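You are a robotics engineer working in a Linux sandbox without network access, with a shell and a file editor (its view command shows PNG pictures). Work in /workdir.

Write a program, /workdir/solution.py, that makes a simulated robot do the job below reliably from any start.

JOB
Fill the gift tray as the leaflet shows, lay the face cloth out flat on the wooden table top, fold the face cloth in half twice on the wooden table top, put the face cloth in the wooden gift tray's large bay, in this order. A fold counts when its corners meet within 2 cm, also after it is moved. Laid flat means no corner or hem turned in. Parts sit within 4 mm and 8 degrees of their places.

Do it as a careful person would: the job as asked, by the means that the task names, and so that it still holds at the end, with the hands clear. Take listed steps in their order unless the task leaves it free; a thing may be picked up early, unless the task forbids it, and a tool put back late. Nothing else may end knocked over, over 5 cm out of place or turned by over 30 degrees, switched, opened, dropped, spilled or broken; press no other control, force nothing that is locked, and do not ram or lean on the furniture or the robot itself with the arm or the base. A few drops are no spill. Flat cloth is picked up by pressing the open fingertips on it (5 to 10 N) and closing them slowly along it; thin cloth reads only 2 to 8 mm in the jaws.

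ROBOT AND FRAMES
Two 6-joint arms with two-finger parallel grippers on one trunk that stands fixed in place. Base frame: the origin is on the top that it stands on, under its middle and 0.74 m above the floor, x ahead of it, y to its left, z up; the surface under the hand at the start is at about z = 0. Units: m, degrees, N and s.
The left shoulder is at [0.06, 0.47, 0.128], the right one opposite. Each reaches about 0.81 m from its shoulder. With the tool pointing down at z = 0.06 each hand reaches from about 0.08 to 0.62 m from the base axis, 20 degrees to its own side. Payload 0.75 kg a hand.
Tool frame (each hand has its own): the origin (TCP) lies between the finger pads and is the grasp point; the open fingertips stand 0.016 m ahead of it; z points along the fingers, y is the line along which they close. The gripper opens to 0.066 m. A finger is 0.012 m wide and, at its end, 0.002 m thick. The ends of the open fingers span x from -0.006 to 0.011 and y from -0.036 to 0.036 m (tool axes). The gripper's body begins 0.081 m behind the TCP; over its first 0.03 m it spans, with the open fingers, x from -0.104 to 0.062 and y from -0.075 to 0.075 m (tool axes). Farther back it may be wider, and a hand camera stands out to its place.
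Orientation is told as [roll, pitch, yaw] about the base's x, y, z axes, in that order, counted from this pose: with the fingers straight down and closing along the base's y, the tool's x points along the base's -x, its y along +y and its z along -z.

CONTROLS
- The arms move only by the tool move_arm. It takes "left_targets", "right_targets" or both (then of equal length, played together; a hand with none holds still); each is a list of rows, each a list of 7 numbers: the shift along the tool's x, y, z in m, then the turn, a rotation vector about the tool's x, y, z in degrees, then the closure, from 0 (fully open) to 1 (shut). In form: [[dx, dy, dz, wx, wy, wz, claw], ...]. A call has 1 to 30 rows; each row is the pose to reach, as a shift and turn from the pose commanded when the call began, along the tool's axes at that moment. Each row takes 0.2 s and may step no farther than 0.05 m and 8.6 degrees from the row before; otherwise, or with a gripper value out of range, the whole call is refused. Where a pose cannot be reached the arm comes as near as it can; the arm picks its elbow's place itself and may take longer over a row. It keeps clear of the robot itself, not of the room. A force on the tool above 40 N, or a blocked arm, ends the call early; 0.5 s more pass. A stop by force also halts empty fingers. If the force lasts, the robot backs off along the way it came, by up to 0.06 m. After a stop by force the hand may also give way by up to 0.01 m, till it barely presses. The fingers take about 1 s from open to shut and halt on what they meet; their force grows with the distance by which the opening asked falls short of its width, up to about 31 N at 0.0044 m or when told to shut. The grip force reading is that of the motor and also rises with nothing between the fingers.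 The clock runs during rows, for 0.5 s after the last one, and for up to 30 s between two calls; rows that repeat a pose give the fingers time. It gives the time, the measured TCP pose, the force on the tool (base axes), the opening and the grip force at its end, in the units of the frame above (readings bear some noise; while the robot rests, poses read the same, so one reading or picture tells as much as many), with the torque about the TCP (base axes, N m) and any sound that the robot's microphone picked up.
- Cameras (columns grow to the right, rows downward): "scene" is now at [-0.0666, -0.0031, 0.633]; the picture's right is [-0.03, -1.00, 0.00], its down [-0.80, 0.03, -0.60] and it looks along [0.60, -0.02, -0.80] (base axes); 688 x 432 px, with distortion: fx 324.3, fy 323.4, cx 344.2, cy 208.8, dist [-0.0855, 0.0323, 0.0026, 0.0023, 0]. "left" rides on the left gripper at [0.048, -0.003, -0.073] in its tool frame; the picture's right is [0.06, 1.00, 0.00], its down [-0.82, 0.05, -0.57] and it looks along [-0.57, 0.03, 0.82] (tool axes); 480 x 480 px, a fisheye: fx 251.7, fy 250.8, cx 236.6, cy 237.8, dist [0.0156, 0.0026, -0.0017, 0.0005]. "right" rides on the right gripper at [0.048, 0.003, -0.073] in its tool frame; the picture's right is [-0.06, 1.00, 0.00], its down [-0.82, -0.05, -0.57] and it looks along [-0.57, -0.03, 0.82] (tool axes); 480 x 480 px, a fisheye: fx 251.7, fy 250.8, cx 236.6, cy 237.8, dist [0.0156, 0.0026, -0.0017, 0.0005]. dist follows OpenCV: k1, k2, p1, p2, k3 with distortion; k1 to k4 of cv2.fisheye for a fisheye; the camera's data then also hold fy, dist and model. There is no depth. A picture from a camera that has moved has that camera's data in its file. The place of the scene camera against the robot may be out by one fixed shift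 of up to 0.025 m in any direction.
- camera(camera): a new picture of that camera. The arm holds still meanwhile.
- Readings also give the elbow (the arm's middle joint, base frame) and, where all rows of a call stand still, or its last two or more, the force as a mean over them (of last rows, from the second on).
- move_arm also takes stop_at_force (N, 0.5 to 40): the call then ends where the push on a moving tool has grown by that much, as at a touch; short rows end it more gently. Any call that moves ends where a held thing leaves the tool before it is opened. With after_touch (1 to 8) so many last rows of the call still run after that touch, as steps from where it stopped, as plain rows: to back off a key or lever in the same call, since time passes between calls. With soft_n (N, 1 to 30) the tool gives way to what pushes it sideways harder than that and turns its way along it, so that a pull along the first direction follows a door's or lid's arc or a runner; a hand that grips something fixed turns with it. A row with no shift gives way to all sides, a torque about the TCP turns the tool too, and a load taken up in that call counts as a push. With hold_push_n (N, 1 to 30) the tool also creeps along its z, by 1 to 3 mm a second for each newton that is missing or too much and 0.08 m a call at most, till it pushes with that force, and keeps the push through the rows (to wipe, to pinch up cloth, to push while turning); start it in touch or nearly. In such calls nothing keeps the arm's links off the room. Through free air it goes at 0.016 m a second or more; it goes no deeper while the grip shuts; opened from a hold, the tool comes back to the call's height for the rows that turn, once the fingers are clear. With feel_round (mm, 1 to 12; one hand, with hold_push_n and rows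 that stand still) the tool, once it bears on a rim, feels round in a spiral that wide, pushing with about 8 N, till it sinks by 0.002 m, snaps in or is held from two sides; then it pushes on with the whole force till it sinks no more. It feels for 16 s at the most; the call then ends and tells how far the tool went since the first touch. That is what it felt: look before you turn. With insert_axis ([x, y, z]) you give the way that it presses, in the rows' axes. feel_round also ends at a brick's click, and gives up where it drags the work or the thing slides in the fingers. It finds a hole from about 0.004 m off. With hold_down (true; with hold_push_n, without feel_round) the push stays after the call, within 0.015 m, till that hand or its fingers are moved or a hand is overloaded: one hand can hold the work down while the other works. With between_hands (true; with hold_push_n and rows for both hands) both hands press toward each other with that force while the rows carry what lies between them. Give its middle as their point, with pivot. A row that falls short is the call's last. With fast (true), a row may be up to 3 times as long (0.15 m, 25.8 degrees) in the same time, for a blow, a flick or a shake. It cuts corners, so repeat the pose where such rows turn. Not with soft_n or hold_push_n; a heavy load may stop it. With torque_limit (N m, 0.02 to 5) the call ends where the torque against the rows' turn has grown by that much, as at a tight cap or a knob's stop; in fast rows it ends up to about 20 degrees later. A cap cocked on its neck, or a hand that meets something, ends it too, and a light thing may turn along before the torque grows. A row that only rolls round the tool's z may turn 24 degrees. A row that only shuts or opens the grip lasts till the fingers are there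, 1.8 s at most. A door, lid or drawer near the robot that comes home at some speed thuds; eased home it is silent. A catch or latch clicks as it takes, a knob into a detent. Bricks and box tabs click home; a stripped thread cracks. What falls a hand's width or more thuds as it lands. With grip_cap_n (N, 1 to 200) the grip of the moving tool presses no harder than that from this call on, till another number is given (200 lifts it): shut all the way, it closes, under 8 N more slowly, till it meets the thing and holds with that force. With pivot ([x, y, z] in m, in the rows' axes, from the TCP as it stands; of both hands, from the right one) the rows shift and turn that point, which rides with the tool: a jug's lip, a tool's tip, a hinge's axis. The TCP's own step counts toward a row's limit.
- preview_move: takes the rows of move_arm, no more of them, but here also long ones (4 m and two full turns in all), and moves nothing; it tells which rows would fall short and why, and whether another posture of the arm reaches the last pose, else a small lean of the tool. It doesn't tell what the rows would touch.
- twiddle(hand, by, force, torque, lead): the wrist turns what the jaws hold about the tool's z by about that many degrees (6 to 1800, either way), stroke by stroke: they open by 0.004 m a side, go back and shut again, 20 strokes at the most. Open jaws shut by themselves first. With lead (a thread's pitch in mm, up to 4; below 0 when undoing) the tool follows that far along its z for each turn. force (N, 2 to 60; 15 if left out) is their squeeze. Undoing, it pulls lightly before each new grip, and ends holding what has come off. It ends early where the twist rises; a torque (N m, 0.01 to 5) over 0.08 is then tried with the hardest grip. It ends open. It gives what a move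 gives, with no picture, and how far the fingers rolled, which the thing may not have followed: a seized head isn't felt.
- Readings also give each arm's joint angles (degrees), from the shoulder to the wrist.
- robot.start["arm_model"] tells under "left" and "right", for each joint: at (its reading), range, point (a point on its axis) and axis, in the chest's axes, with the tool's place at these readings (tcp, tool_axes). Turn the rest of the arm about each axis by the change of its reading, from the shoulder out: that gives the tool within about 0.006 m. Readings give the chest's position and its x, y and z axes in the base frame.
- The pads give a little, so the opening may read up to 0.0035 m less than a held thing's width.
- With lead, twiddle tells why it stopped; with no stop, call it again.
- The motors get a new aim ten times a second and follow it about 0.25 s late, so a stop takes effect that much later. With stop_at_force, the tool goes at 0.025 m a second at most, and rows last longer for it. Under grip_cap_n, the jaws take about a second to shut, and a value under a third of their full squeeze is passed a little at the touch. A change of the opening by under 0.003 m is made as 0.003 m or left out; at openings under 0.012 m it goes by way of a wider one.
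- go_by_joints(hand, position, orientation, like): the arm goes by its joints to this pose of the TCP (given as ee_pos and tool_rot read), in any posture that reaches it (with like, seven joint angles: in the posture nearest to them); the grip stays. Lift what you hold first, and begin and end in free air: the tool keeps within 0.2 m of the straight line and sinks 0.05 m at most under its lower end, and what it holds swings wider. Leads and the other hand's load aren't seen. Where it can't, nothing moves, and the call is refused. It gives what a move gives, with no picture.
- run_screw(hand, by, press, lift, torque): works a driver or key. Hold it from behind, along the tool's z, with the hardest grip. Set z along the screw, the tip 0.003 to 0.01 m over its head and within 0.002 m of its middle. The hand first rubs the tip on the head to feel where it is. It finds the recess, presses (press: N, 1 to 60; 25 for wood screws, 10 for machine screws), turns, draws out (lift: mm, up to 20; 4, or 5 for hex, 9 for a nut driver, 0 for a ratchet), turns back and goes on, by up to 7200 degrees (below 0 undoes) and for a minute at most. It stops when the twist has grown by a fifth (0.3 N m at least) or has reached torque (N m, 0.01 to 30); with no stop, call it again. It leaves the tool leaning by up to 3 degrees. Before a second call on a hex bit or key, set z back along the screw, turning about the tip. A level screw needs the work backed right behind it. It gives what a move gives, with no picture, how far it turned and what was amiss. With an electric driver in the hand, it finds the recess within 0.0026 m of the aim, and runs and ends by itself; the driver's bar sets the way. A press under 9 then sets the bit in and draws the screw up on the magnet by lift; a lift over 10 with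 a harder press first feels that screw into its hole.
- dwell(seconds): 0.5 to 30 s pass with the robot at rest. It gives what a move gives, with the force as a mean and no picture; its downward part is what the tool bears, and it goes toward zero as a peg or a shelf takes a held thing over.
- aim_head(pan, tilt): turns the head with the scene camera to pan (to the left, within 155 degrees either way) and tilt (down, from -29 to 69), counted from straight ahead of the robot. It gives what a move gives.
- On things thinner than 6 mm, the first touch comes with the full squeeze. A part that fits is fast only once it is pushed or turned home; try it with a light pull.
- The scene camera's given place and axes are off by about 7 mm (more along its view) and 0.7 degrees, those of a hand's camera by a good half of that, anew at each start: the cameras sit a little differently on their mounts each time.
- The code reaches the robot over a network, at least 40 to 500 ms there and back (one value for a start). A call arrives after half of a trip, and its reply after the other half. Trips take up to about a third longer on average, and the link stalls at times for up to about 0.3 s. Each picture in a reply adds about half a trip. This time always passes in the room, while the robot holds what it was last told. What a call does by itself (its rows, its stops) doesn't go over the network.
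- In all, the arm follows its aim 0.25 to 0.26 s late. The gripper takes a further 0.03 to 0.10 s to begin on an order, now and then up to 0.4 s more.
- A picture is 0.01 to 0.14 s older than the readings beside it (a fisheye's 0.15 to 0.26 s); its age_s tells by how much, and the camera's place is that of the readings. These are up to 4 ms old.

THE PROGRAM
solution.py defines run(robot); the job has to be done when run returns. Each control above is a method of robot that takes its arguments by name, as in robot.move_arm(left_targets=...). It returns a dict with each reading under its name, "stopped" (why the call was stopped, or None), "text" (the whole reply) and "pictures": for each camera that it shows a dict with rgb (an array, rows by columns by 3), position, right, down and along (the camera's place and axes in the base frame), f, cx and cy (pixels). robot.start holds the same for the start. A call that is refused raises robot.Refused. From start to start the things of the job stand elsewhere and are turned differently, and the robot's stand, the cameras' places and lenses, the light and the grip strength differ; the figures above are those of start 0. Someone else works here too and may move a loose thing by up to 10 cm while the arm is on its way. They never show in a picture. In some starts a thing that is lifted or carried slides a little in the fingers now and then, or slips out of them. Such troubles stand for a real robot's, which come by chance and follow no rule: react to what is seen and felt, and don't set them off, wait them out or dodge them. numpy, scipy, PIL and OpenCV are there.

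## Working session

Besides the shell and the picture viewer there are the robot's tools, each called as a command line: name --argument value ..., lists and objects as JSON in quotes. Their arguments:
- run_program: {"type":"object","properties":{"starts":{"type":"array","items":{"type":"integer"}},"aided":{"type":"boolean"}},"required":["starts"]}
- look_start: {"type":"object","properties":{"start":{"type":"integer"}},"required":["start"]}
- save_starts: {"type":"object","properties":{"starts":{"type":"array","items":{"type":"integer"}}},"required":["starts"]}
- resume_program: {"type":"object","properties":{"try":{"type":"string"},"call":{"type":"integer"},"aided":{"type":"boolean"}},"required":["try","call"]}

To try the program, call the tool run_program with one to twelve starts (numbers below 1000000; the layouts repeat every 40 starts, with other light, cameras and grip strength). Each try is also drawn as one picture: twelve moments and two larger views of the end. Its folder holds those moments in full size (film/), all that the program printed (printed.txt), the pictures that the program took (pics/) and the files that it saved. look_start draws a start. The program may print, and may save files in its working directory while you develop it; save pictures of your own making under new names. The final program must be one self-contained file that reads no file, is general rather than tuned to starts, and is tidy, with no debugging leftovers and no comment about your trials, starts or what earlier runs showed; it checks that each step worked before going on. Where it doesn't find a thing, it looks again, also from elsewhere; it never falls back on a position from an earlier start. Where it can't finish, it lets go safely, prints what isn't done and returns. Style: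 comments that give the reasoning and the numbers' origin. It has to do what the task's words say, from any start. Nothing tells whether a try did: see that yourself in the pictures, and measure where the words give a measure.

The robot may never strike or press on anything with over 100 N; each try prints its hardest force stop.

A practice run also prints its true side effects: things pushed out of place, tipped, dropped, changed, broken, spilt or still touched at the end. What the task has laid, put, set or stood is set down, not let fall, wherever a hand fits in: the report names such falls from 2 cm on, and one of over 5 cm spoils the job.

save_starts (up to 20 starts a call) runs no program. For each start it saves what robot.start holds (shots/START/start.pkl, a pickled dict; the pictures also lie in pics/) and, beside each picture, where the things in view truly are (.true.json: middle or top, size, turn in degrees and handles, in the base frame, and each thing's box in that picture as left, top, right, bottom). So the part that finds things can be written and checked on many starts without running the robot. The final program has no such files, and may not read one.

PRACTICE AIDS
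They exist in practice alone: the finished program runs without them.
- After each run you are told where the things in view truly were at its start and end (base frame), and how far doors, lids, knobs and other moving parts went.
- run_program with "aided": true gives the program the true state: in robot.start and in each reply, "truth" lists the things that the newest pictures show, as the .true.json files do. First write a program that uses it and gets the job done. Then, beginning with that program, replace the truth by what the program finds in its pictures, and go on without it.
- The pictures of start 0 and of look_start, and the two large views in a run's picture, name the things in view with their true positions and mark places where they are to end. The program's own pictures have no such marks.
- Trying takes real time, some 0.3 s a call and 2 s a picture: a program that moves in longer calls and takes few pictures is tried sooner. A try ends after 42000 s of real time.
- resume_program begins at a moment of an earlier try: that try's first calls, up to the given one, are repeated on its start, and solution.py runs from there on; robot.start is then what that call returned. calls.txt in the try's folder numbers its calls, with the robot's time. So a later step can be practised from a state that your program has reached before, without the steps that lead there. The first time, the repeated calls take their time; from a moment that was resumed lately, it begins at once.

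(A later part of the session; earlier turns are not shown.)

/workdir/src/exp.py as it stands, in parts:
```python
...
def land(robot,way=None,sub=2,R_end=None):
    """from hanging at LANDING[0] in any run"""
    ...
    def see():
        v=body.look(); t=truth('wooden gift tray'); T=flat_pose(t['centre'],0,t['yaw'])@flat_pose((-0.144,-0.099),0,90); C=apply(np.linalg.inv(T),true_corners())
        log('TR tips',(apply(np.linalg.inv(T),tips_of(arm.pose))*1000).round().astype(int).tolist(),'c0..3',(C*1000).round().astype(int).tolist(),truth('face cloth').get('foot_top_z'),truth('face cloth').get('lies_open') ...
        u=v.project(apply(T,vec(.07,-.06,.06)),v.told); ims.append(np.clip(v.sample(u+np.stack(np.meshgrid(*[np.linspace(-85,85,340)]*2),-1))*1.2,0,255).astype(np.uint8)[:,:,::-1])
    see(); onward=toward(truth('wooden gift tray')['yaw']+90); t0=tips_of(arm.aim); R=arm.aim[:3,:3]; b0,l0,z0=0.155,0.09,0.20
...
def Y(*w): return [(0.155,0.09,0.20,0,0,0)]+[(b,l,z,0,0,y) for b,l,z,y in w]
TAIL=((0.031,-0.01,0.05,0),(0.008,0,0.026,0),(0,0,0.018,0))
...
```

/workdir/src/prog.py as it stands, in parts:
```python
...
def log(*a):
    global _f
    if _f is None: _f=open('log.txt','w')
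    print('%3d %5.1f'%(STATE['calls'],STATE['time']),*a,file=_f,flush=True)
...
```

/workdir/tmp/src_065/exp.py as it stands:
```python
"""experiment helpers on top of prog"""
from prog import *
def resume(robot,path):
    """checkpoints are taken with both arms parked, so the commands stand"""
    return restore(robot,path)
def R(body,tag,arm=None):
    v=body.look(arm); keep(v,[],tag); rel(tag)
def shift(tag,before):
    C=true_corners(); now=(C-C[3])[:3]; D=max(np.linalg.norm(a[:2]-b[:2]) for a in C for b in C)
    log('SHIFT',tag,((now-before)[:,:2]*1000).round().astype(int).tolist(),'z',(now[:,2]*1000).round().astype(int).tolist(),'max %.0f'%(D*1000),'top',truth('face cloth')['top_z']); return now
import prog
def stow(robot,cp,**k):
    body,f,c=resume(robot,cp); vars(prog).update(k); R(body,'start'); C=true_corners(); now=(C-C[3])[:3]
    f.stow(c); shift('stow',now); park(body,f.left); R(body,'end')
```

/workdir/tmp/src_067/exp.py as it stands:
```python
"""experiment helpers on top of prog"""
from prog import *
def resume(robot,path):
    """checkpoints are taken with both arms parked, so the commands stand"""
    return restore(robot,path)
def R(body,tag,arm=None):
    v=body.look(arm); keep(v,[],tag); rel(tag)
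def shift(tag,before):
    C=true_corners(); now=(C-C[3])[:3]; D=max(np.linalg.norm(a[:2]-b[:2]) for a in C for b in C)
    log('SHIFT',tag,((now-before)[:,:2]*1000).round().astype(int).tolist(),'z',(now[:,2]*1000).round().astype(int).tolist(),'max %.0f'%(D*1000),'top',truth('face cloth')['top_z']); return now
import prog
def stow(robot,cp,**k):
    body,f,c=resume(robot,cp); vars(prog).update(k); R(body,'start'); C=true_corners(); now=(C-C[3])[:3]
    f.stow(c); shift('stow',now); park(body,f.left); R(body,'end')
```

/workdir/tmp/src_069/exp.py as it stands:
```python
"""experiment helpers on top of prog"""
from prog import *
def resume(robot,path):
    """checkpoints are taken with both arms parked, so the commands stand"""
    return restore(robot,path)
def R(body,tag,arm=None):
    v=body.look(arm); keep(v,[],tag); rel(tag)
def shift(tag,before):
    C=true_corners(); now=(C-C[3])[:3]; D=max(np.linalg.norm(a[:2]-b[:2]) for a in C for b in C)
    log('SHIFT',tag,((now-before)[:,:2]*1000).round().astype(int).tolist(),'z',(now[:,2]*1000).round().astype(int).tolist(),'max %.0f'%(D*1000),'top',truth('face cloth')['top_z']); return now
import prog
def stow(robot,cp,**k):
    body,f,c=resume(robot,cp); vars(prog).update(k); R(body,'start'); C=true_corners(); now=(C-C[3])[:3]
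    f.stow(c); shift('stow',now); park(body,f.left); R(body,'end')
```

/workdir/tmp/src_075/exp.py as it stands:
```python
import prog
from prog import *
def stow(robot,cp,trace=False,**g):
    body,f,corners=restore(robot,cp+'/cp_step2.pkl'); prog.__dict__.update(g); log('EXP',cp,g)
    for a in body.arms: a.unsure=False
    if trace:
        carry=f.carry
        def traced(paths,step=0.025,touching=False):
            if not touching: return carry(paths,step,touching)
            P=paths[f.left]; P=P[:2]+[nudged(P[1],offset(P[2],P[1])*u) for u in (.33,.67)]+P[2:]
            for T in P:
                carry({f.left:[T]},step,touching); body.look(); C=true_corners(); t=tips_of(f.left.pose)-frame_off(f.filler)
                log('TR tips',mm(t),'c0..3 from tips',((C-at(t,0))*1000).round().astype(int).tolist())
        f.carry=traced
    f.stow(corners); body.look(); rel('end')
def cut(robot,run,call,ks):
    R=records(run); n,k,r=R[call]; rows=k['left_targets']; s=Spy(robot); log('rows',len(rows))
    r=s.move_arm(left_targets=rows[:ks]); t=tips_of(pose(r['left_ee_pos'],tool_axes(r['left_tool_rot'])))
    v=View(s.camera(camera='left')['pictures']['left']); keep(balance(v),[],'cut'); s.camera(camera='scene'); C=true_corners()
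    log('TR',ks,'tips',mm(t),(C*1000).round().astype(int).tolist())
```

resume_program --try "093_start107" --call 250 --aided true

```text
start 107: the program ran to its end; ended at 381 s after 20 calls; force stops 0; side effects: none; picture: runs/097_start107/film.png
truly, at the start (base frame, m): wooden gift tray middle [0.316, 0.44, 0.018], turned -90.0 degrees; slatted soap dish middle [0.486, 0.535, 0.024], turned -90.0 degrees; blossom bath soap middle [0.475, 0.454, 0.021], turned -163.0 degrees; hand balm tin middle [0.363, 0.171, 0.017], turned -132.0 degrees; face cloth middle [0.496, -0.347, 0.007], its own corners [[0.489, -0.398, 0.008], [0.663, -0.473, 0.024], [0.409, -0.33, 0.008], [0.361, -0.198, 0.003]], 62% lying open; wooden table top top [0.346, 0.12, 0.0], turned -90.0 degrees; wooden gift tray's large bay top [0.316, 0.487, 0.006], turned -90.0 degrees; gift board middle [0.486, 0.45, 0.004], turned -90.0 degrees; bath gift leaflet middle [0.636, 0.556, 0.133], turned -90.0 degrees
truly, at the end (base frame, m): wooden gift tray middle [0.316, 0.44, 0.018], turned -90.0 degrees; slatted soap dish middle [0.351, 0.34, 0.022], turned -90.0 degrees; blossom bath soap middle [0.351, 0.339, 0.045], turned -90.0 degrees; hand balm tin middle [0.261, 0.34, 0.023], turned -109.0 degrees; face cloth middle [0.312, 0.484, 0.019], its own corners [[0.249, 0.557, 0.032], [0.252, 0.568, 0.022], [0.253, 0.563, 0.016], [0.25, 0.56, 0.009]], 26% lying open; wooden table top top [0.346, 0.12, 0.0], turned -90.0 degrees; wooden gift tray's large bay top [0.316, 0.487, 0.006], turned -90.0 degrees; gift board middle [0.486, 0.45, 0.004], turned -90.0 degrees; bath gift leaflet middle [0.636, 0.556, 0.133], turned -90.0 degrees; microwave door middle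 [0.346, -0.804, 0.311], turned to 0.0 degrees (shut 0.0, open 100.0); microwave turntable middle [0.512, -0.812, 0.219], turned to 0.0 degrees (shut 0.0, open 90.0); top left sink unit drawer middle [0.375, -0.891, 0.047], slid to 0.0 (shut 0.0, open 0.475)
truly, parts that move: microwave door turns from 0 (shut) to 100 (open) degrees: 0 at the start, 0 to 0 on the way, 0 at the end; microwave turntable turns from 0 (shut) to 90 (open) degrees: 0 at the start, 0 to 0 on the way, 0 at the end; top left sink unit drawer slides from 0 (shut) to 475 (open) mm: 0 at the start, 0 to 0 on the way, 0 at the end
```

```bash
cd /workdir; grep "TR\|EXP" $(ls -d runs/09* | tail -1)/log.txt
```

```text
  0   0.0 EXP land(robot,W2,1)
276 363.3 TR tips [-19, 13, 203] c0..3 [[-36, 63, 120], [-21, 69, 111], [-6, 64, 106], [14, 49, 97]] None 0.12
278 365.5 TR tips [-19, 63, 199] c0..3 [[-10, 120, 116], [6, 118, 107], [17, 109, 102], [32, 85, 93]] None 0.12
280 367.4 TR tips [-20, 62, 123] c0..3 [[-14, 119, 40], [2, 117, 31], [13, 108, 26], [30, 84, 17]] None 0.12
282 369.7 TR tips [-16, -38, 120] c0..3 [[-16, 24, 44], [0, 28, 42], [1, 25, 37], [3, 22, 30]] None 0.12
284 371.2 TR tips [9, -79, 111] c0..3 [[15, -13, 51], [26, -11, 42], [25, -13, 36], [22, -13, 29]] None 0.13
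286 372.9 TR tips [53, -104, 90] c0..3 [[37, -39, 24], [44, -36, 18], [41, -39, 13], [37, -40, 9]] None 0.16
288 374.8 TR tips [101, -90, 50] c0..3 [[29, -30, 30], [33, -21, 22], [33, -25, 16], [30, -28, 9]] None 0.2
290 376.3 TR tips [125, -80, 26] c0..3 [[36, -27, 31], [40, -17, 22], [41, -21, 16], [38, -25, 9]] None 0.23
292 377.4 TR tips [132, -80, 19] c0..3 [[41, -27, 33], [45, -17, 22], [45, -21, 16], [42, -24, 9]] None 0.23
295 381.1 TR tips [141, -81, 79] c0..3 [[32, -27, 32], [35, -16, 22], [36, -21, 16], [33, -24, 9]] None 0.26
```

View /workdir/tmp/m.png

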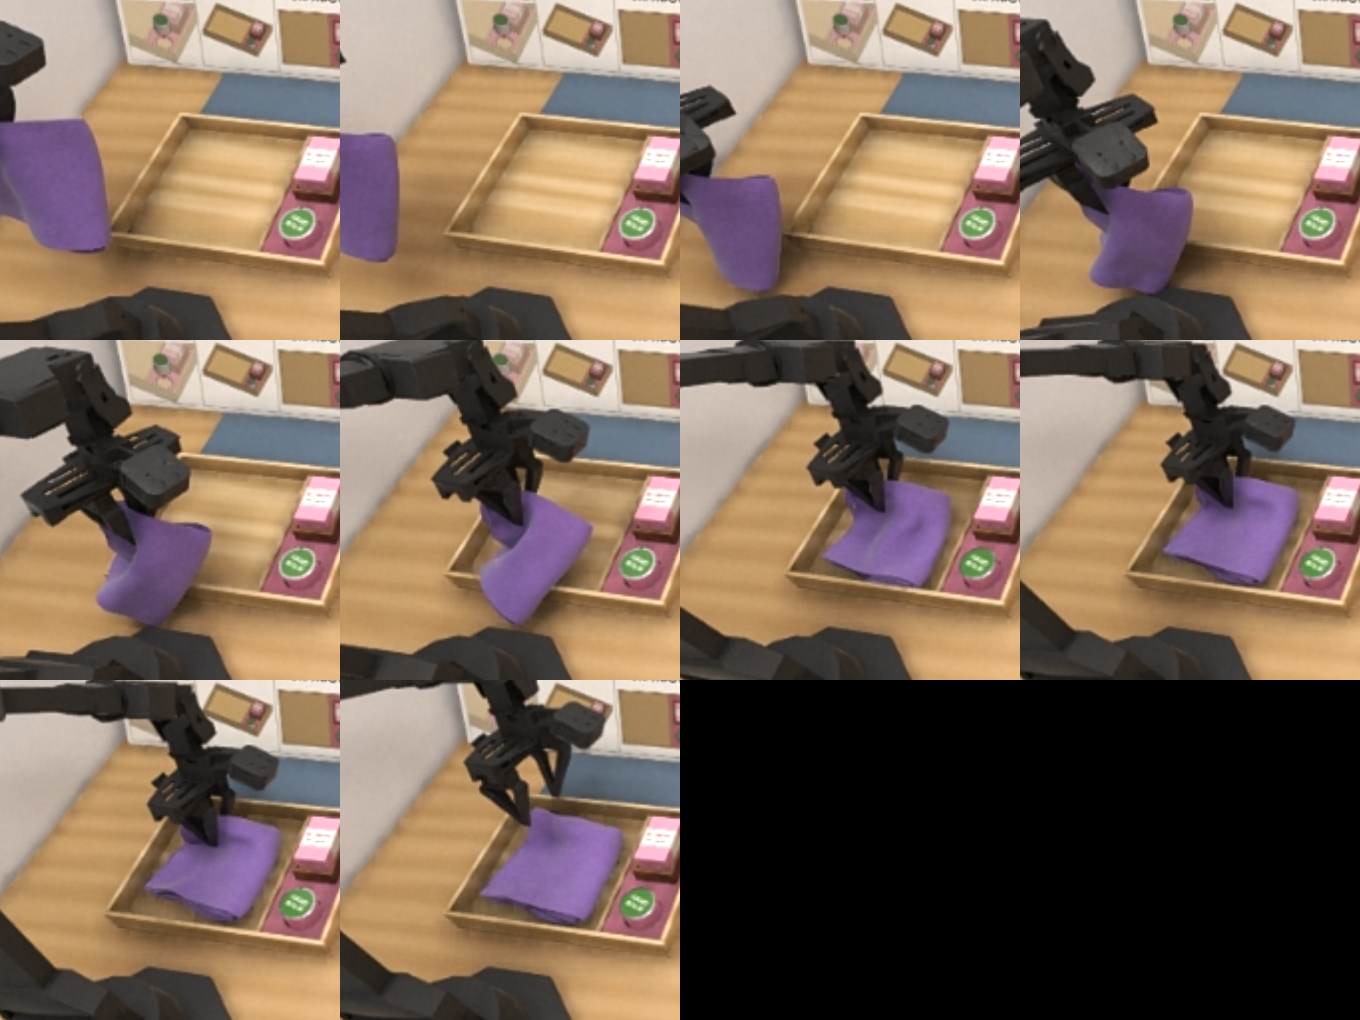

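```bash
cd /workdir; cat >> src/exp.py <<'EOF'
W3=Y((0.155,0.145,0.20,-22),(0.155,0.145,0.122,-22),(0.15,0.055,0.116,-22),(0.12,0.015,0.103,-10),(0.075,-0.018,0.08,0),(0.031,-0.01,0.047,0),*TAIL[1:])
EOF
printf 'land(robot,W3,1)\nland(robot,W3,1)\n' > tmp/queue.txt
```

```text
(no output)
```

resume_program --try "093_start107" --call 250 --aided true

```text
start 107: the program ran to its end; ended at 381 s after 20 calls; force stops 0; side effects: none; picture: runs/098_start107/film.png
truly, at the start (base frame, m): wooden gift tray middle [0.316, 0.44, 0.018], turned -90.0 degrees; slatted soap dish middle [0.486, 0.535, 0.024], turned -90.0 degrees; blossom bath soap middle [0.475, 0.454, 0.021], turned -163.0 degrees; hand balm tin middle [0.363, 0.171, 0.017], turned -132.0 degrees; face cloth middle [0.496, -0.347, 0.007], its own corners [[0.489, -0.398, 0.008], [0.663, -0.473, 0.024], [0.409, -0.33, 0.008], [0.361, -0.198, 0.003]], 62% lying open; wooden table top top [0.346, 0.12, 0.0], turned -90.0 degrees; wooden gift tray's large bay top [0.316, 0.487, 0.006], turned -90.0 degrees; gift board middle [0.486, 0.45, 0.004], turned -90.0 degrees; bath gift leaflet middle [0.636, 0.556, 0.133], turned -90.0 degrees
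truly, at the end (base frame, m): wooden gift tray middle [0.316, 0.44, 0.018], turned -90.0 degrees; slatted soap dish middle [0.351, 0.34, 0.022], turned -90.0 degrees; blossom bath soap middle [0.351, 0.339, 0.045], turned -90.0 degrees; hand balm tin middle [0.261, 0.34, 0.023], turned -109.0 degrees; face cloth middle [0.311, 0.487, 0.021], its own corners [[0.253, 0.564, 0.03], [0.256, 0.572, 0.021], [0.255, 0.567, 0.015], [0.252, 0.564, 0.009]], 25% lying open; wooden table top top [0.346, 0.12, 0.0], turned -90.0 degrees; wooden gift tray's large bay top [0.316, 0.487, 0.006], turned -90.0 degrees; gift board middle [0.486, 0.45, 0.004], turned -90.0 degrees; bath gift leaflet middle [0.636, 0.556, 0.133], turned -90.0 degrees; microwave door middle [0.346, -0.804, 0.311], turned to 0.0 degrees (shut 0.0, open 100.0); microwave turntable middle [0.512, -0.812, 0.219], turned to 0.0 degrees (shut 0.0, open 90.0); top left sink unit drawer middle [0.375, -0.891, 0.047], slid to 0.0 (shut 0.0, open 0.475)
truly, parts that move: microwave door turns from 0 (shut) to 100 (open) degrees: 0 at the start, 0 to 0 on the way, 0 at the end; microwave turntable turns from 0 (shut) to 90 (open) degrees: 0 at the start, 0 to 0 on the way, 0 at the end; top left sink unit drawer slides from 0 (shut) to 475 (open) mm: 0 at the start, 0 to 0 on the way, 0 at the end
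```

resume_program --try "093_start101" --call 287 --aided true

```text
start 101: the program ran to its end; ended at 400 s after 20 calls; force stops 0; side effects: none; picture: runs/099_start101/film.png
truly, at the start (base frame, m): wooden gift tray middle [0.312, 0.37, 0.018], turned -91.0 degrees; slatted soap dish middle [0.486, 0.485, 0.024], turned -90.0 degrees; blossom bath soap middle [0.486, 0.395, 0.021], turned -90.0 degrees; hand balm tin middle [0.473, 0.274, 0.025], turned -45.0 degrees; face cloth middle [0.463, -0.382, 0.007], its own corners [[0.467, -0.433, 0.008], [0.652, -0.47, 0.024], [0.374, -0.383, 0.008], [0.3, -0.264, 0.003]], 62% lying open; wooden table top top [0.346, 0.07, 0.0], turned -90.0 degrees; wooden gift tray's large bay top [0.313, 0.417, 0.006], turned -91.0 degrees; gift board middle [0.486, 0.4, 0.004], turned -90.0 degrees; bath gift leaflet middle [0.636, 0.5, 0.133], turned -90.0 degrees
truly, at the end (base frame, m): wooden gift tray middle [0.311, 0.37, 0.018], turned -92.0 degrees; slatted soap dish middle [0.345, 0.269, 0.022], turned -92.0 degrees; blossom bath soap middle [0.346, 0.267, 0.045], turned -92.0 degrees; hand balm tin middle [0.252, 0.272, 0.023], turned -36.0 degrees; face cloth middle [0.304, 0.411, 0.02], its own corners [[0.248, 0.485, 0.031], [0.244, 0.493, 0.024], [0.247, 0.501, 0.016], [0.237, 0.482, 0.009]], 26% lying open; wooden table top top [0.346, 0.07, 0.0], turned -90.0 degrees; wooden gift tray's large bay top [0.312, 0.417, 0.006], turned -92.0 degrees; gift board middle [0.486, 0.4, 0.004], turned -90.0 degrees; bath gift leaflet middle [0.636, 0.5, 0.133], turned -90.0 degrees; microwave door middle [0.346, -0.854, 0.311], turned to 0.0 degrees (shut 0.0, open 100.0)
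truly, parts that move: microwave door turns from 0 (shut) to 100 (open) degrees: 0 at the start, 0 to 0 on the way, 0 at the end
```

```bash
cd /workdir; grep -h "TR\|EXP" runs/098*/log.txt runs/099*/log.txt; python3 -c "
import cv2,glob,numpy as np
a=[cv2.imread(glob.glob('runs/%s*/land.png'%r)[0]) for r in ('098','099')]
def row(i): 
    t=[i[y:y+340,x:x+340] for y in (0,340,680) for x in range(0,1360,340)]; return np.hstack([cv2.resize(t[k],(250,250)) for k in (3,4,5,6,8,9)])
cv2.imwrite('tmp/m.png',np.vstack([row(i) for i in a]))"
```

```text
  0   0.0 EXP land(robot,W3,1)
276 363.3 TR tips [-19, 13, 203] c0..3 [[-36, 63, 120], [-21, 69, 111], [-6, 64, 106], [14, 49, 97]] None 0.12
278 365.5 TR tips [-18, 68, 200] c0..3 [[-12, 124, 116], [5, 123, 107], [15, 115, 102], [31, 92, 93]] None 0.12
280 367.4 TR tips [-20, 67, 123] c0..3 [[-17, 123, 39], [-1, 123, 30], [11, 114, 25], [28, 92, 16]] None 0.12
282 369.5 TR tips [-15, -23, 119] c0..3 [[-12, 35, 40], [6, 36, 35], [7, 34, 28], [12, 24, 19]] None 0.12
284 371.2 TR tips [14, -64, 104] c0..3 [[3, 6, 57], [15, 11, 51], [14, 10, 45], [14, 10, 39]] None 0.13
286 372.9 TR tips [58, -97, 81] c0..3 [[34, -28, 24], [40, -24, 18], [35, -27, 13], [32, -29, 9]] None 0.16
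288 374.6 TR tips [101, -90, 47] c0..3 [[30, -27, 30], [33, -20, 21], [31, -25, 15], [28, -27, 9]] None 0.19
290 376.1 TR tips [124, -80, 26] c0..3 [[39, -23, 30], [43, -15, 21], [41, -20, 15], [38, -22, 9]] None 0.22
292 377.2 TR tips [131, -80, 19] c0..3 [[43, -24, 32], [46, -16, 21], [45, -21, 15], [42, -23, 9]] None 0.22
295 381.0 TR tips [141, -81, 78] c0..3 [[36, -20, 30], [39, -12, 21], [38, -17, 15], [35, -20, 9]] None 0.25
  0   0.0 EXP land(robot,W3,1)
276 381.9 TR tips [-19, 0, 201] c0..3 [[-51, 65, 129], [-27, 66, 111], [-12, 63, 103], [9, 19, 85]] None 0.13
278 383.7 TR tips [-18, 55, 198] c0..3 [[-33, 129, 130], [-7, 121, 110], [5, 115, 102], [15, 59, 83]] None 0.13
280 385.6 TR tips [-17, 55, 122] c0..3 [[-50, 121, 54], [-35, 117, 37], [-20, 112, 25], [-13, 69, 3]] None 0.15
282 387.7 TR tips [-13, -33, 117] c0..3 [[6, 37, 50], [11, 39, 38], [24, 35, 31], [9, 26, 20]] None 0.14
284 389.9 TR tips [15, -74, 102] c0..3 [[20, 1, 56], [18, 10, 53], [25, 13, 45], [9, 8, 40]] None 0.16
286 391.6 TR tips [58, -108, 78] c0..3 [[51, -29, 26], [56, -25, 21], [63, -22, 14], [44, -30, 9]] None 0.18
288 393.3 TR tips [103, -100, 46] c0..3 [[36, -28, 32], [45, -20, 24], [50, -13, 16], [36, -28, 9]] None 0.21
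290 394.8 TR tips [126, -89, 25] c0..3 [[45, -28, 33], [44, -21, 24], [47, -13, 16], [36, -31, 9]] None 0.23
292 396.1 TR tips [134, -90, 18] c0..3 [[56, -25, 33], [48, -20, 25], [51, -13, 17], [40, -30, 9]] None 0.24
295 399.8 TR tips [142, -89, 76] c0..3 [[32, -31, 31], [28, -23, 24], [30, -15, 16], [21, -35, 9]] None 0.26
```

View /workdir/tmp/m.png

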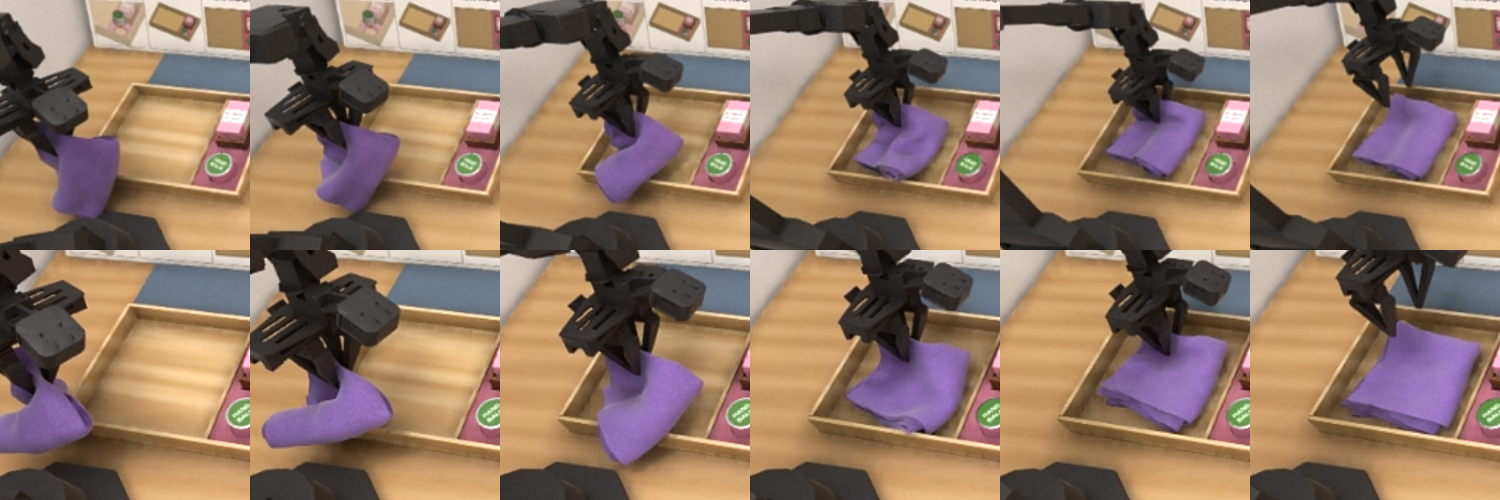

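```bash
cd /workdir; cat >> src/exp.py <<'EOF'
W4=Y((0.16,0.125,0.20,0),(0.16,0.125,0.125,0),(0.155,0.06,0.118,0),(0.125,0.005,0.11,0),(0.08,-0.028,0.09,0),*TAIL)
EOF
printf 'land(robot,W4,1)\nland(robot,W4,1)\n' > tmp/queue.txt; cat > tmp/two.sh <<'EOF'
cd /workdir; R=$(ls -d runs/[0-9]* | tail -${1:-2}); for r in $R; do grep -h "TR\|EXP" $r/log.txt | cut -c11-; done; python3 - $R <<'E'
import cv2,sys,numpy as np
def row(i): 
    t=[i[y:y+340,x:x+340] for y in range(0,len(i),340) for x in range(0,1360,340)]; t=[x for x in t if x.any()]; return np.hstack([cv2.resize(t[k],(240,240)) for k in (2,3,4,5,6,-1)])
cv2.imwrite('tmp/m.png',np.vstack([row(cv2.imread(r+'/land.png')) for r in sys.argv[1:]]))
E
EOF
```

```text
(no output)
```

resume_program --try "093_start107" --call 250 --aided true

```text
start 107: the program ran to its end; ended at 381 s after 20 calls; force stops 0; side effects: none; picture: runs/100_start107/film.png
truly, at the start (base frame, m): wooden gift tray middle [0.316, 0.44, 0.018], turned -90.0 degrees; slatted soap dish middle [0.486, 0.535, 0.024], turned -90.0 degrees; blossom bath soap middle [0.475, 0.454, 0.021], turned -163.0 degrees; hand balm tin middle [0.363, 0.171, 0.017], turned -132.0 degrees; face cloth middle [0.496, -0.347, 0.007], its own corners [[0.489, -0.398, 0.008], [0.663, -0.473, 0.024], [0.409, -0.33, 0.008], [0.361, -0.198, 0.003]], 62% lying open; wooden table top top [0.346, 0.12, 0.0], turned -90.0 degrees; wooden gift tray's large bay top [0.316, 0.487, 0.006], turned -90.0 degrees; gift board middle [0.486, 0.45, 0.004], turned -90.0 degrees; bath gift leaflet middle [0.636, 0.556, 0.133], turned -90.0 degrees
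truly, at the end (base frame, m): wooden gift tray middle [0.316, 0.44, 0.018], turned -90.0 degrees; slatted soap dish middle [0.351, 0.34, 0.022], turned -90.0 degrees; blossom bath soap middle [0.351, 0.339, 0.045], turned -90.0 degrees; hand balm tin middle [0.261, 0.34, 0.023], turned -109.0 degrees; face cloth middle [0.308, 0.489, 0.022], its own corners [[0.252, 0.564, 0.029], [0.256, 0.574, 0.02], [0.254, 0.565, 0.015], [0.25, 0.559, 0.009]], 23% lying open; wooden table top top [0.346, 0.12, 0.0], turned -90.0 degrees; wooden gift tray's large bay top [0.316, 0.487, 0.006], turned -90.0 degrees; gift board middle [0.486, 0.45, 0.004], turned -90.0 degrees; bath gift leaflet middle [0.636, 0.556, 0.133], turned -90.0 degrees; microwave door middle [0.346, -0.804, 0.311], turned to 0.0 degrees (shut 0.0, open 100.0); microwave turntable middle [0.512, -0.812, 0.219], turned to 0.0 degrees (shut 0.0, open 90.0); top left sink unit drawer middle [0.375, -0.891, 0.047], slid to 0.0 (shut 0.0, open 0.475)
truly, parts that move: microwave door turns from 0 (shut) to 100 (open) degrees: 0 at the start, 0 to 0 on the way, 0 at the end; microwave turntable turns from 0 (shut) to 90 (open) degrees: 0 at the start, 0 to 0 on the way, 0 at the end; top left sink unit drawer slides from 0 (shut) to 475 (open) mm: 0 at the start, 0 to 0 on the way, 0 at the end
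```

resume_program --try "093_start101" --call 287 --aided true

```text
start 101: the program ran to its end; ended at 399 s after 20 calls; force stops 0; side effects: none; picture: runs/101_start101/film.png
truly, at the start (base frame, m): wooden gift tray middle [0.312, 0.37, 0.018], turned -91.0 degrees; slatted soap dish middle [0.486, 0.485, 0.024], turned -90.0 degrees; blossom bath soap middle [0.486, 0.395, 0.021], turned -90.0 degrees; hand balm tin middle [0.473, 0.274, 0.025], turned -45.0 degrees; face cloth middle [0.463, -0.382, 0.007], its own corners [[0.467, -0.433, 0.008], [0.652, -0.47, 0.024], [0.374, -0.383, 0.008], [0.3, -0.264, 0.003]], 62% lying open; wooden table top top [0.346, 0.07, 0.0], turned -90.0 degrees; wooden gift tray's large bay top [0.313, 0.417, 0.006], turned -91.0 degrees; gift board middle [0.486, 0.4, 0.004], turned -90.0 degrees; bath gift leaflet middle [0.636, 0.5, 0.133], turned -90.0 degrees
truly, at the end (base frame, m): wooden gift tray middle [0.311, 0.37, 0.018], turned -92.0 degrees; slatted soap dish middle [0.345, 0.269, 0.022], turned -92.0 degrees; blossom bath soap middle [0.346, 0.267, 0.045], turned -92.0 degrees; hand balm tin middle [0.252, 0.272, 0.023], turned -36.0 degrees; face cloth middle [0.304, 0.409, 0.019], its own corners [[0.243, 0.485, 0.029], [0.239, 0.491, 0.022], [0.24, 0.494, 0.013], [0.226, 0.464, 0.009]], 26% lying open; wooden table top top [0.346, 0.07, 0.0], turned -90.0 degrees; wooden gift tray's large bay top [0.312, 0.417, 0.006], turned -92.0 degrees; gift board middle [0.486, 0.4, 0.004], turned -90.0 degrees; bath gift leaflet middle [0.636, 0.5, 0.133], turned -90.0 degrees; microwave door middle [0.346, -0.854, 0.311], turned to 0.0 degrees (shut 0.0, open 100.0)
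truly, parts that move: microwave door turns from 0 (shut) to 100 (open) degrees: 0 at the start, 0 to 0 on the way, 0 at the end
```

```bash
sh /workdir/tmp/two.sh
```

```text
EXP land(robot,W4,1)
TR tips [-19, 13, 203] c0..3 [[-36, 63, 120], [-21, 69, 111], [-6, 64, 106], [14, 49, 97]] None 0.12
TR tips [-24, 47, 199] c0..3 [[-40, 97, 115], [-27, 102, 106], [-10, 97, 101], [11, 82, 92]] None 0.12
TR tips [-24, 47, 126] c0..3 [[-40, 95, 42], [-24, 101, 33], [-11, 96, 28], [8, 81, 19]] None 0.13
TR tips [-19, -18, 121] c0..3 [[-31, 32, 40], [-20, 36, 30], [-13, 31, 24], [-5, 23, 15]] None 0.11
TR tips [9, -74, 110] c0..3 [[-17, -9, 53], [-16, -3, 45], [-18, -7, 39], [-15, -11, 26]] None 0.12
TR tips [53, -107, 91] c0..3 [[17, -36, 50], [23, -32, 36], [16, -36, 34], [8, -38, 31]] None 0.16
TR tips [101, -90, 50] c0..3 [[22, -35, 29], [26, -25, 20], [23, -35, 15], [21, -41, 9]] None 0.17
TR tips [124, -80, 26] c0..3 [[33, -29, 29], [37, -18, 21], [35, -27, 15], [33, -34, 9]] None 0.2
TR tips [131, -80, 19] c0..3 [[38, -30, 30], [41, -19, 21], [39, -28, 15], [36, -34, 9]] None 0.2
TR tips [141, -81, 78] c0..3 [[35, -20, 29], [39, -10, 20], [37, -19, 15], [33, -25, 9]] None 0.23
EXP land(robot,W4,1)
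TR tips [-19, 0, 201] c0..3 [[-51, 65, 129], [-27, 66, 111], [-12, 63, 103], [9, 19, 85]] None 0.13
TR tips [-23, 36, 198] c0..3 [[-56, 101, 127], [-31, 102, 109], [-16, 98, 101], [6, 54, 83]] None 0.13
TR tips [-21, 34, 125] c0..3 [[-70, 86, 57], [-68, 90, 45], [-48, 95, 32], [-17, 56, 7]] None 0.14
TR tips [-17, -29, 119] c0..3 [[-43, 37, 48], [-41, 36, 32], [-22, 42, 24], [-16, 6, 4]] None 0.11
TR tips [9, -84, 109] c0..3 [[-32, -18, 42], [-33, -15, 30], [-27, -11, 24], [-22, -38, 3]] None 0.14
TR tips [53, -118, 88] c0..3 [[13, -40, 51], [11, -34, 45], [11, -33, 38], [-15, -54, 39]] None 0.19
TR tips [102, -99, 49] c0..3 [[23, -37, 29], [26, -29, 22], [28, -27, 12], [12, -57, 9]] None 0.22
TR tips [126, -89, 25] c0..3 [[39, -29, 30], [38, -23, 22], [40, -20, 12], [25, -50, 9]] None 0.23
TR tips [135, -90, 18] c0..3 [[52, -27, 31], [47, -21, 22], [49, -18, 13], [33, -46, 9]] None 0.23
TR tips [142, -88, 77] c0..3 [[27, -31, 29], [23, -26, 22], [24, -23, 13], [11, -53, 9]] None 0.26
```

View /workdir/tmp/m.png

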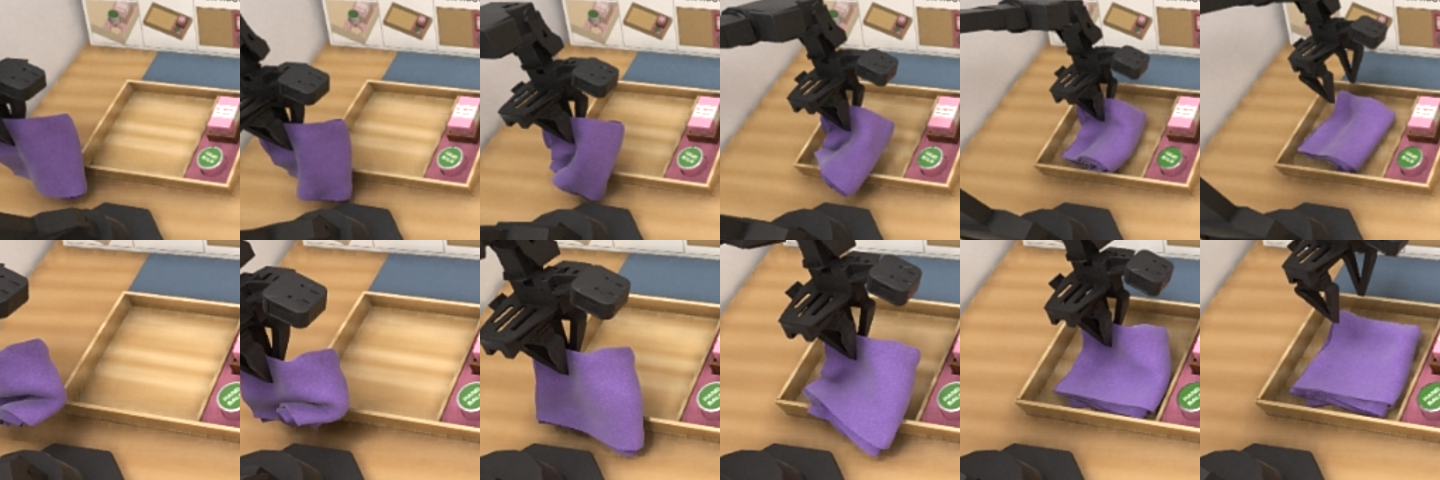

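```bash
cd /workdir; cat >> src/exp.py <<'EOF'
def RS(*w): return Y(*[(0.049+l,0.023-b,z,90) for b,l,z in w])
W5=RS((0.30,0,0.20),(0.30,0,0.125),(0.22,0,0.105),(0.15,0,0.095),(0.09,0,0.075),(0.04,0,0.045),(0.008,0,0.026),(0,0,0.018))
EOF
sed -i 's/vec(.07,-.06,.06)/vec(.09,-.17,.06)/; s/np.linspace(-85,85,340)/np.linspace(-95,95,340)/' src/exp.py
printf 'land(robot,W5,1)\nland(robot,W5,1)\n' > tmp/queue.txt
```

```text
(no output)
```

resume_program --try "093_start107" --call 250 --aided true

```text
start 107: the program ran to its end; ended at 385 s after 20 calls; force stops 0; side effects: none; picture: runs/102_start107/film.png
truly, at the start (base frame, m): wooden gift tray middle [0.316, 0.44, 0.018], turned -90.0 degrees; slatted soap dish middle [0.486, 0.535, 0.024], turned -90.0 degrees; blossom bath soap middle [0.475, 0.454, 0.021], turned -163.0 degrees; hand balm tin middle [0.363, 0.171, 0.017], turned -132.0 degrees; face cloth middle [0.496, -0.347, 0.007], its own corners [[0.489, -0.398, 0.008], [0.663, -0.473, 0.024], [0.409, -0.33, 0.008], [0.361, -0.198, 0.003]], 62% lying open; wooden table top top [0.346, 0.12, 0.0], turned -90.0 degrees; wooden gift tray's large bay top [0.316, 0.487, 0.006], turned -90.0 degrees; gift board middle [0.486, 0.45, 0.004], turned -90.0 degrees; bath gift leaflet middle [0.636, 0.556, 0.133], turned -90.0 degrees
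truly, at the end (base frame, m): wooden gift tray middle [0.316, 0.44, 0.018], turned -90.0 degrees; slatted soap dish middle [0.351, 0.34, 0.022], turned -90.0 degrees; blossom bath soap middle [0.351, 0.339, 0.045], turned -90.0 degrees; hand balm tin middle [0.261, 0.34, 0.023], turned -109.0 degrees; face cloth middle [0.318, 0.489, 0.019], its own corners [[0.238, 0.437, 0.034], [0.226, 0.442, 0.021], [0.229, 0.443, 0.015], [0.236, 0.438, 0.009]], 27% lying open; wooden table top top [0.346, 0.12, 0.0], turned -90.0 degrees; wooden gift tray's large bay top [0.316, 0.487, 0.006], turned -90.0 degrees; gift board middle [0.486, 0.45, 0.004], turned -90.0 degrees; microwave door middle [0.346, -0.804, 0.311], turned to 0.0 degrees (shut 0.0, open 100.0); bath gift leaflet middle [0.636, 0.556, 0.133], turned -90.0 degrees; microwave turntable middle [0.512, -0.812, 0.219], turned to 0.0 degrees (shut 0.0, open 90.0); top left sink unit drawer middle [0.375, -0.891, 0.047], slid to 0.0 (shut 0.0, open 0.475)
truly, parts that move: microwave door turns from 0 (shut) to 100 (open) degrees: 0 at the start, 0 to 0 on the way, 0 at the end; microwave turntable turns from 0 (shut) to 90 (open) degrees: 0 at the start, 0 to 0 on the way, 0 at the end; top left sink unit drawer slides from 0 (shut) to 475 (open) mm: 0 at the start, 0 to 0 on the way, 0 at the end
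```

resume_program --try "093_start101" --call 287 --aided true

```text
start 101: the program ran to its end; ended at 404 s after 20 calls; force stops 0; side effects: none; picture: runs/103_start101/film.png
truly, at the start (base frame, m): wooden gift tray middle [0.312, 0.37, 0.018], turned -91.0 degrees; slatted soap dish middle [0.486, 0.485, 0.024], turned -90.0 degrees; blossom bath soap middle [0.486, 0.395, 0.021], turned -90.0 degrees; hand balm tin middle [0.473, 0.274, 0.025], turned -45.0 degrees; face cloth middle [0.463, -0.382, 0.007], its own corners [[0.467, -0.433, 0.008], [0.652, -0.47, 0.024], [0.374, -0.383, 0.008], [0.3, -0.264, 0.003]], 62% lying open; wooden table top top [0.346, 0.07, 0.0], turned -90.0 degrees; wooden gift tray's large bay top [0.313, 0.417, 0.006], turned -91.0 degrees; gift board middle [0.486, 0.4, 0.004], turned -90.0 degrees; bath gift leaflet middle [0.636, 0.5, 0.133], turned -90.0 degrees
truly, at the end (base frame, m): wooden gift tray middle [0.311, 0.37, 0.018], turned -92.0 degrees; slatted soap dish middle [0.345, 0.269, 0.022], turned -92.0 degrees; blossom bath soap middle [0.346, 0.267, 0.045], turned -92.0 degrees; hand balm tin middle [0.252, 0.272, 0.023], turned -36.0 degrees; face cloth middle [0.314, 0.395, 0.021], its own corners [[0.234, 0.341, 0.024], [0.223, 0.345, 0.017], [0.223, 0.344, 0.01], [0.267, 0.324, 0.009]], 26% lying open; wooden table top top [0.346, 0.07, 0.0], turned -90.0 degrees; wooden gift tray's large bay top [0.312, 0.417, 0.006], turned -92.0 degrees; gift board middle [0.486, 0.4, 0.004], turned -90.0 degrees; bath gift leaflet middle [0.636, 0.5, 0.133], turned -90.0 degrees; microwave door middle [0.346, -0.854, 0.311], turned to 0.0 degrees (shut 0.0, open 100.0)
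truly, parts that move: microwave door turns from 0 (shut) to 100 (open) degrees: 0 at the start, 0 to 0 on the way, 0 at the end
```

```bash
sh /workdir/tmp/two.sh
```

```text
EXP land(robot,W5,1)
TR tips [-19, 13, 203] c0..3 [[-36, 63, 120], [-21, 69, 111], [-6, 64, 106], [14, 49, 97]] None 0.12
TR tips [82, -355, 198] c0..3 [[18, -352, 124], [13, -338, 115], [21, -325, 109], [36, -312, 100]] None 0.12
TR tips [81, -355, 125] c0..3 [[16, -359, 50], [10, -346, 41], [19, -330, 34], [34, -316, 24]] None 0.12
TR tips [82, -276, 106] c0..3 [[15, -319, 41], [8, -314, 30], [14, -312, 23], [20, -303, 12]] None 0.16
TR tips [83, -205, 96] c0..3 [[7, -257, 61], [-1, -255, 53], [6, -258, 48], [12, -265, 39]] None 0.2
TR tips [84, -147, 75] c0..3 [[8, -198, 43], [1, -193, 39], [7, -194, 29], [13, -202, 24]] None 0.2
TR tips [84, -97, 45] c0..3 [[20, -180, 31], [8, -171, 21], [12, -168, 15], [19, -173, 9]] None 0.22
TR tips [84, -66, 26] c0..3 [[21, -153, 34], [9, -147, 21], [13, -144, 15], [19, -149, 9]] None 0.23
TR tips [85, -59, 18] c0..3 [[23, -146, 36], [10, -142, 21], [13, -141, 15], [20, -146, 9]] None 0.24
TR tips [92, -57, 80] c0..3 [[21, -147, 34], [9, -142, 21], [12, -141, 15], [19, -146, 9]] None 0.27
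EXP land(robot,W5,1)
TR tips [-19, 0, 201] c0..3 [[-51, 65, 129], [-27, 66, 111], [-12, 63, 103], [9, 19, 85]] None 0.13
TR tips [85, -367, 194] c0..3 [[26, -388, 117], [28, -371, 98], [32, -351, 92], [87, -335, 73]] None 0.13
TR tips [84, -366, 121] c0..3 [[23, -380, 44], [26, -365, 26], [30, -346, 20], [84, -329, 3]] None 0.13
TR tips [85, -285, 101] c0..3 [[22, -318, 27], [24, -312, 10], [29, -304, 3], [94, -296, 3]] None 0.15
TR tips [84, -217, 93] c0..3 [[9, -269, 55], [3, -266, 47], [7, -271, 41], [49, -304, 35]] None 0.21
TR tips [85, -158, 74] c0..3 [[6, -199, 43], [3, -195, 38], [5, -202, 27], [38, -234, 43]] None 0.2
TR tips [86, -107, 44] c0..3 [[12, -177, 27], [3, -168, 17], [6, -169, 10], [49, -196, 25]] None 0.21
TR tips [87, -75, 26] c0..3 [[17, -154, 25], [6, -148, 18], [8, -149, 10], [49, -178, 9]] None 0.22
TR tips [89, -70, 20] c0..3 [[19, -151, 27], [8, -147, 19], [8, -148, 11], [50, -177, 9]] None 0.23
TR tips [93, -66, 78] c0..3 [[23, -176, 24], [12, -172, 17], [12, -173, 10], [57, -192, 9]] None 0.26
```

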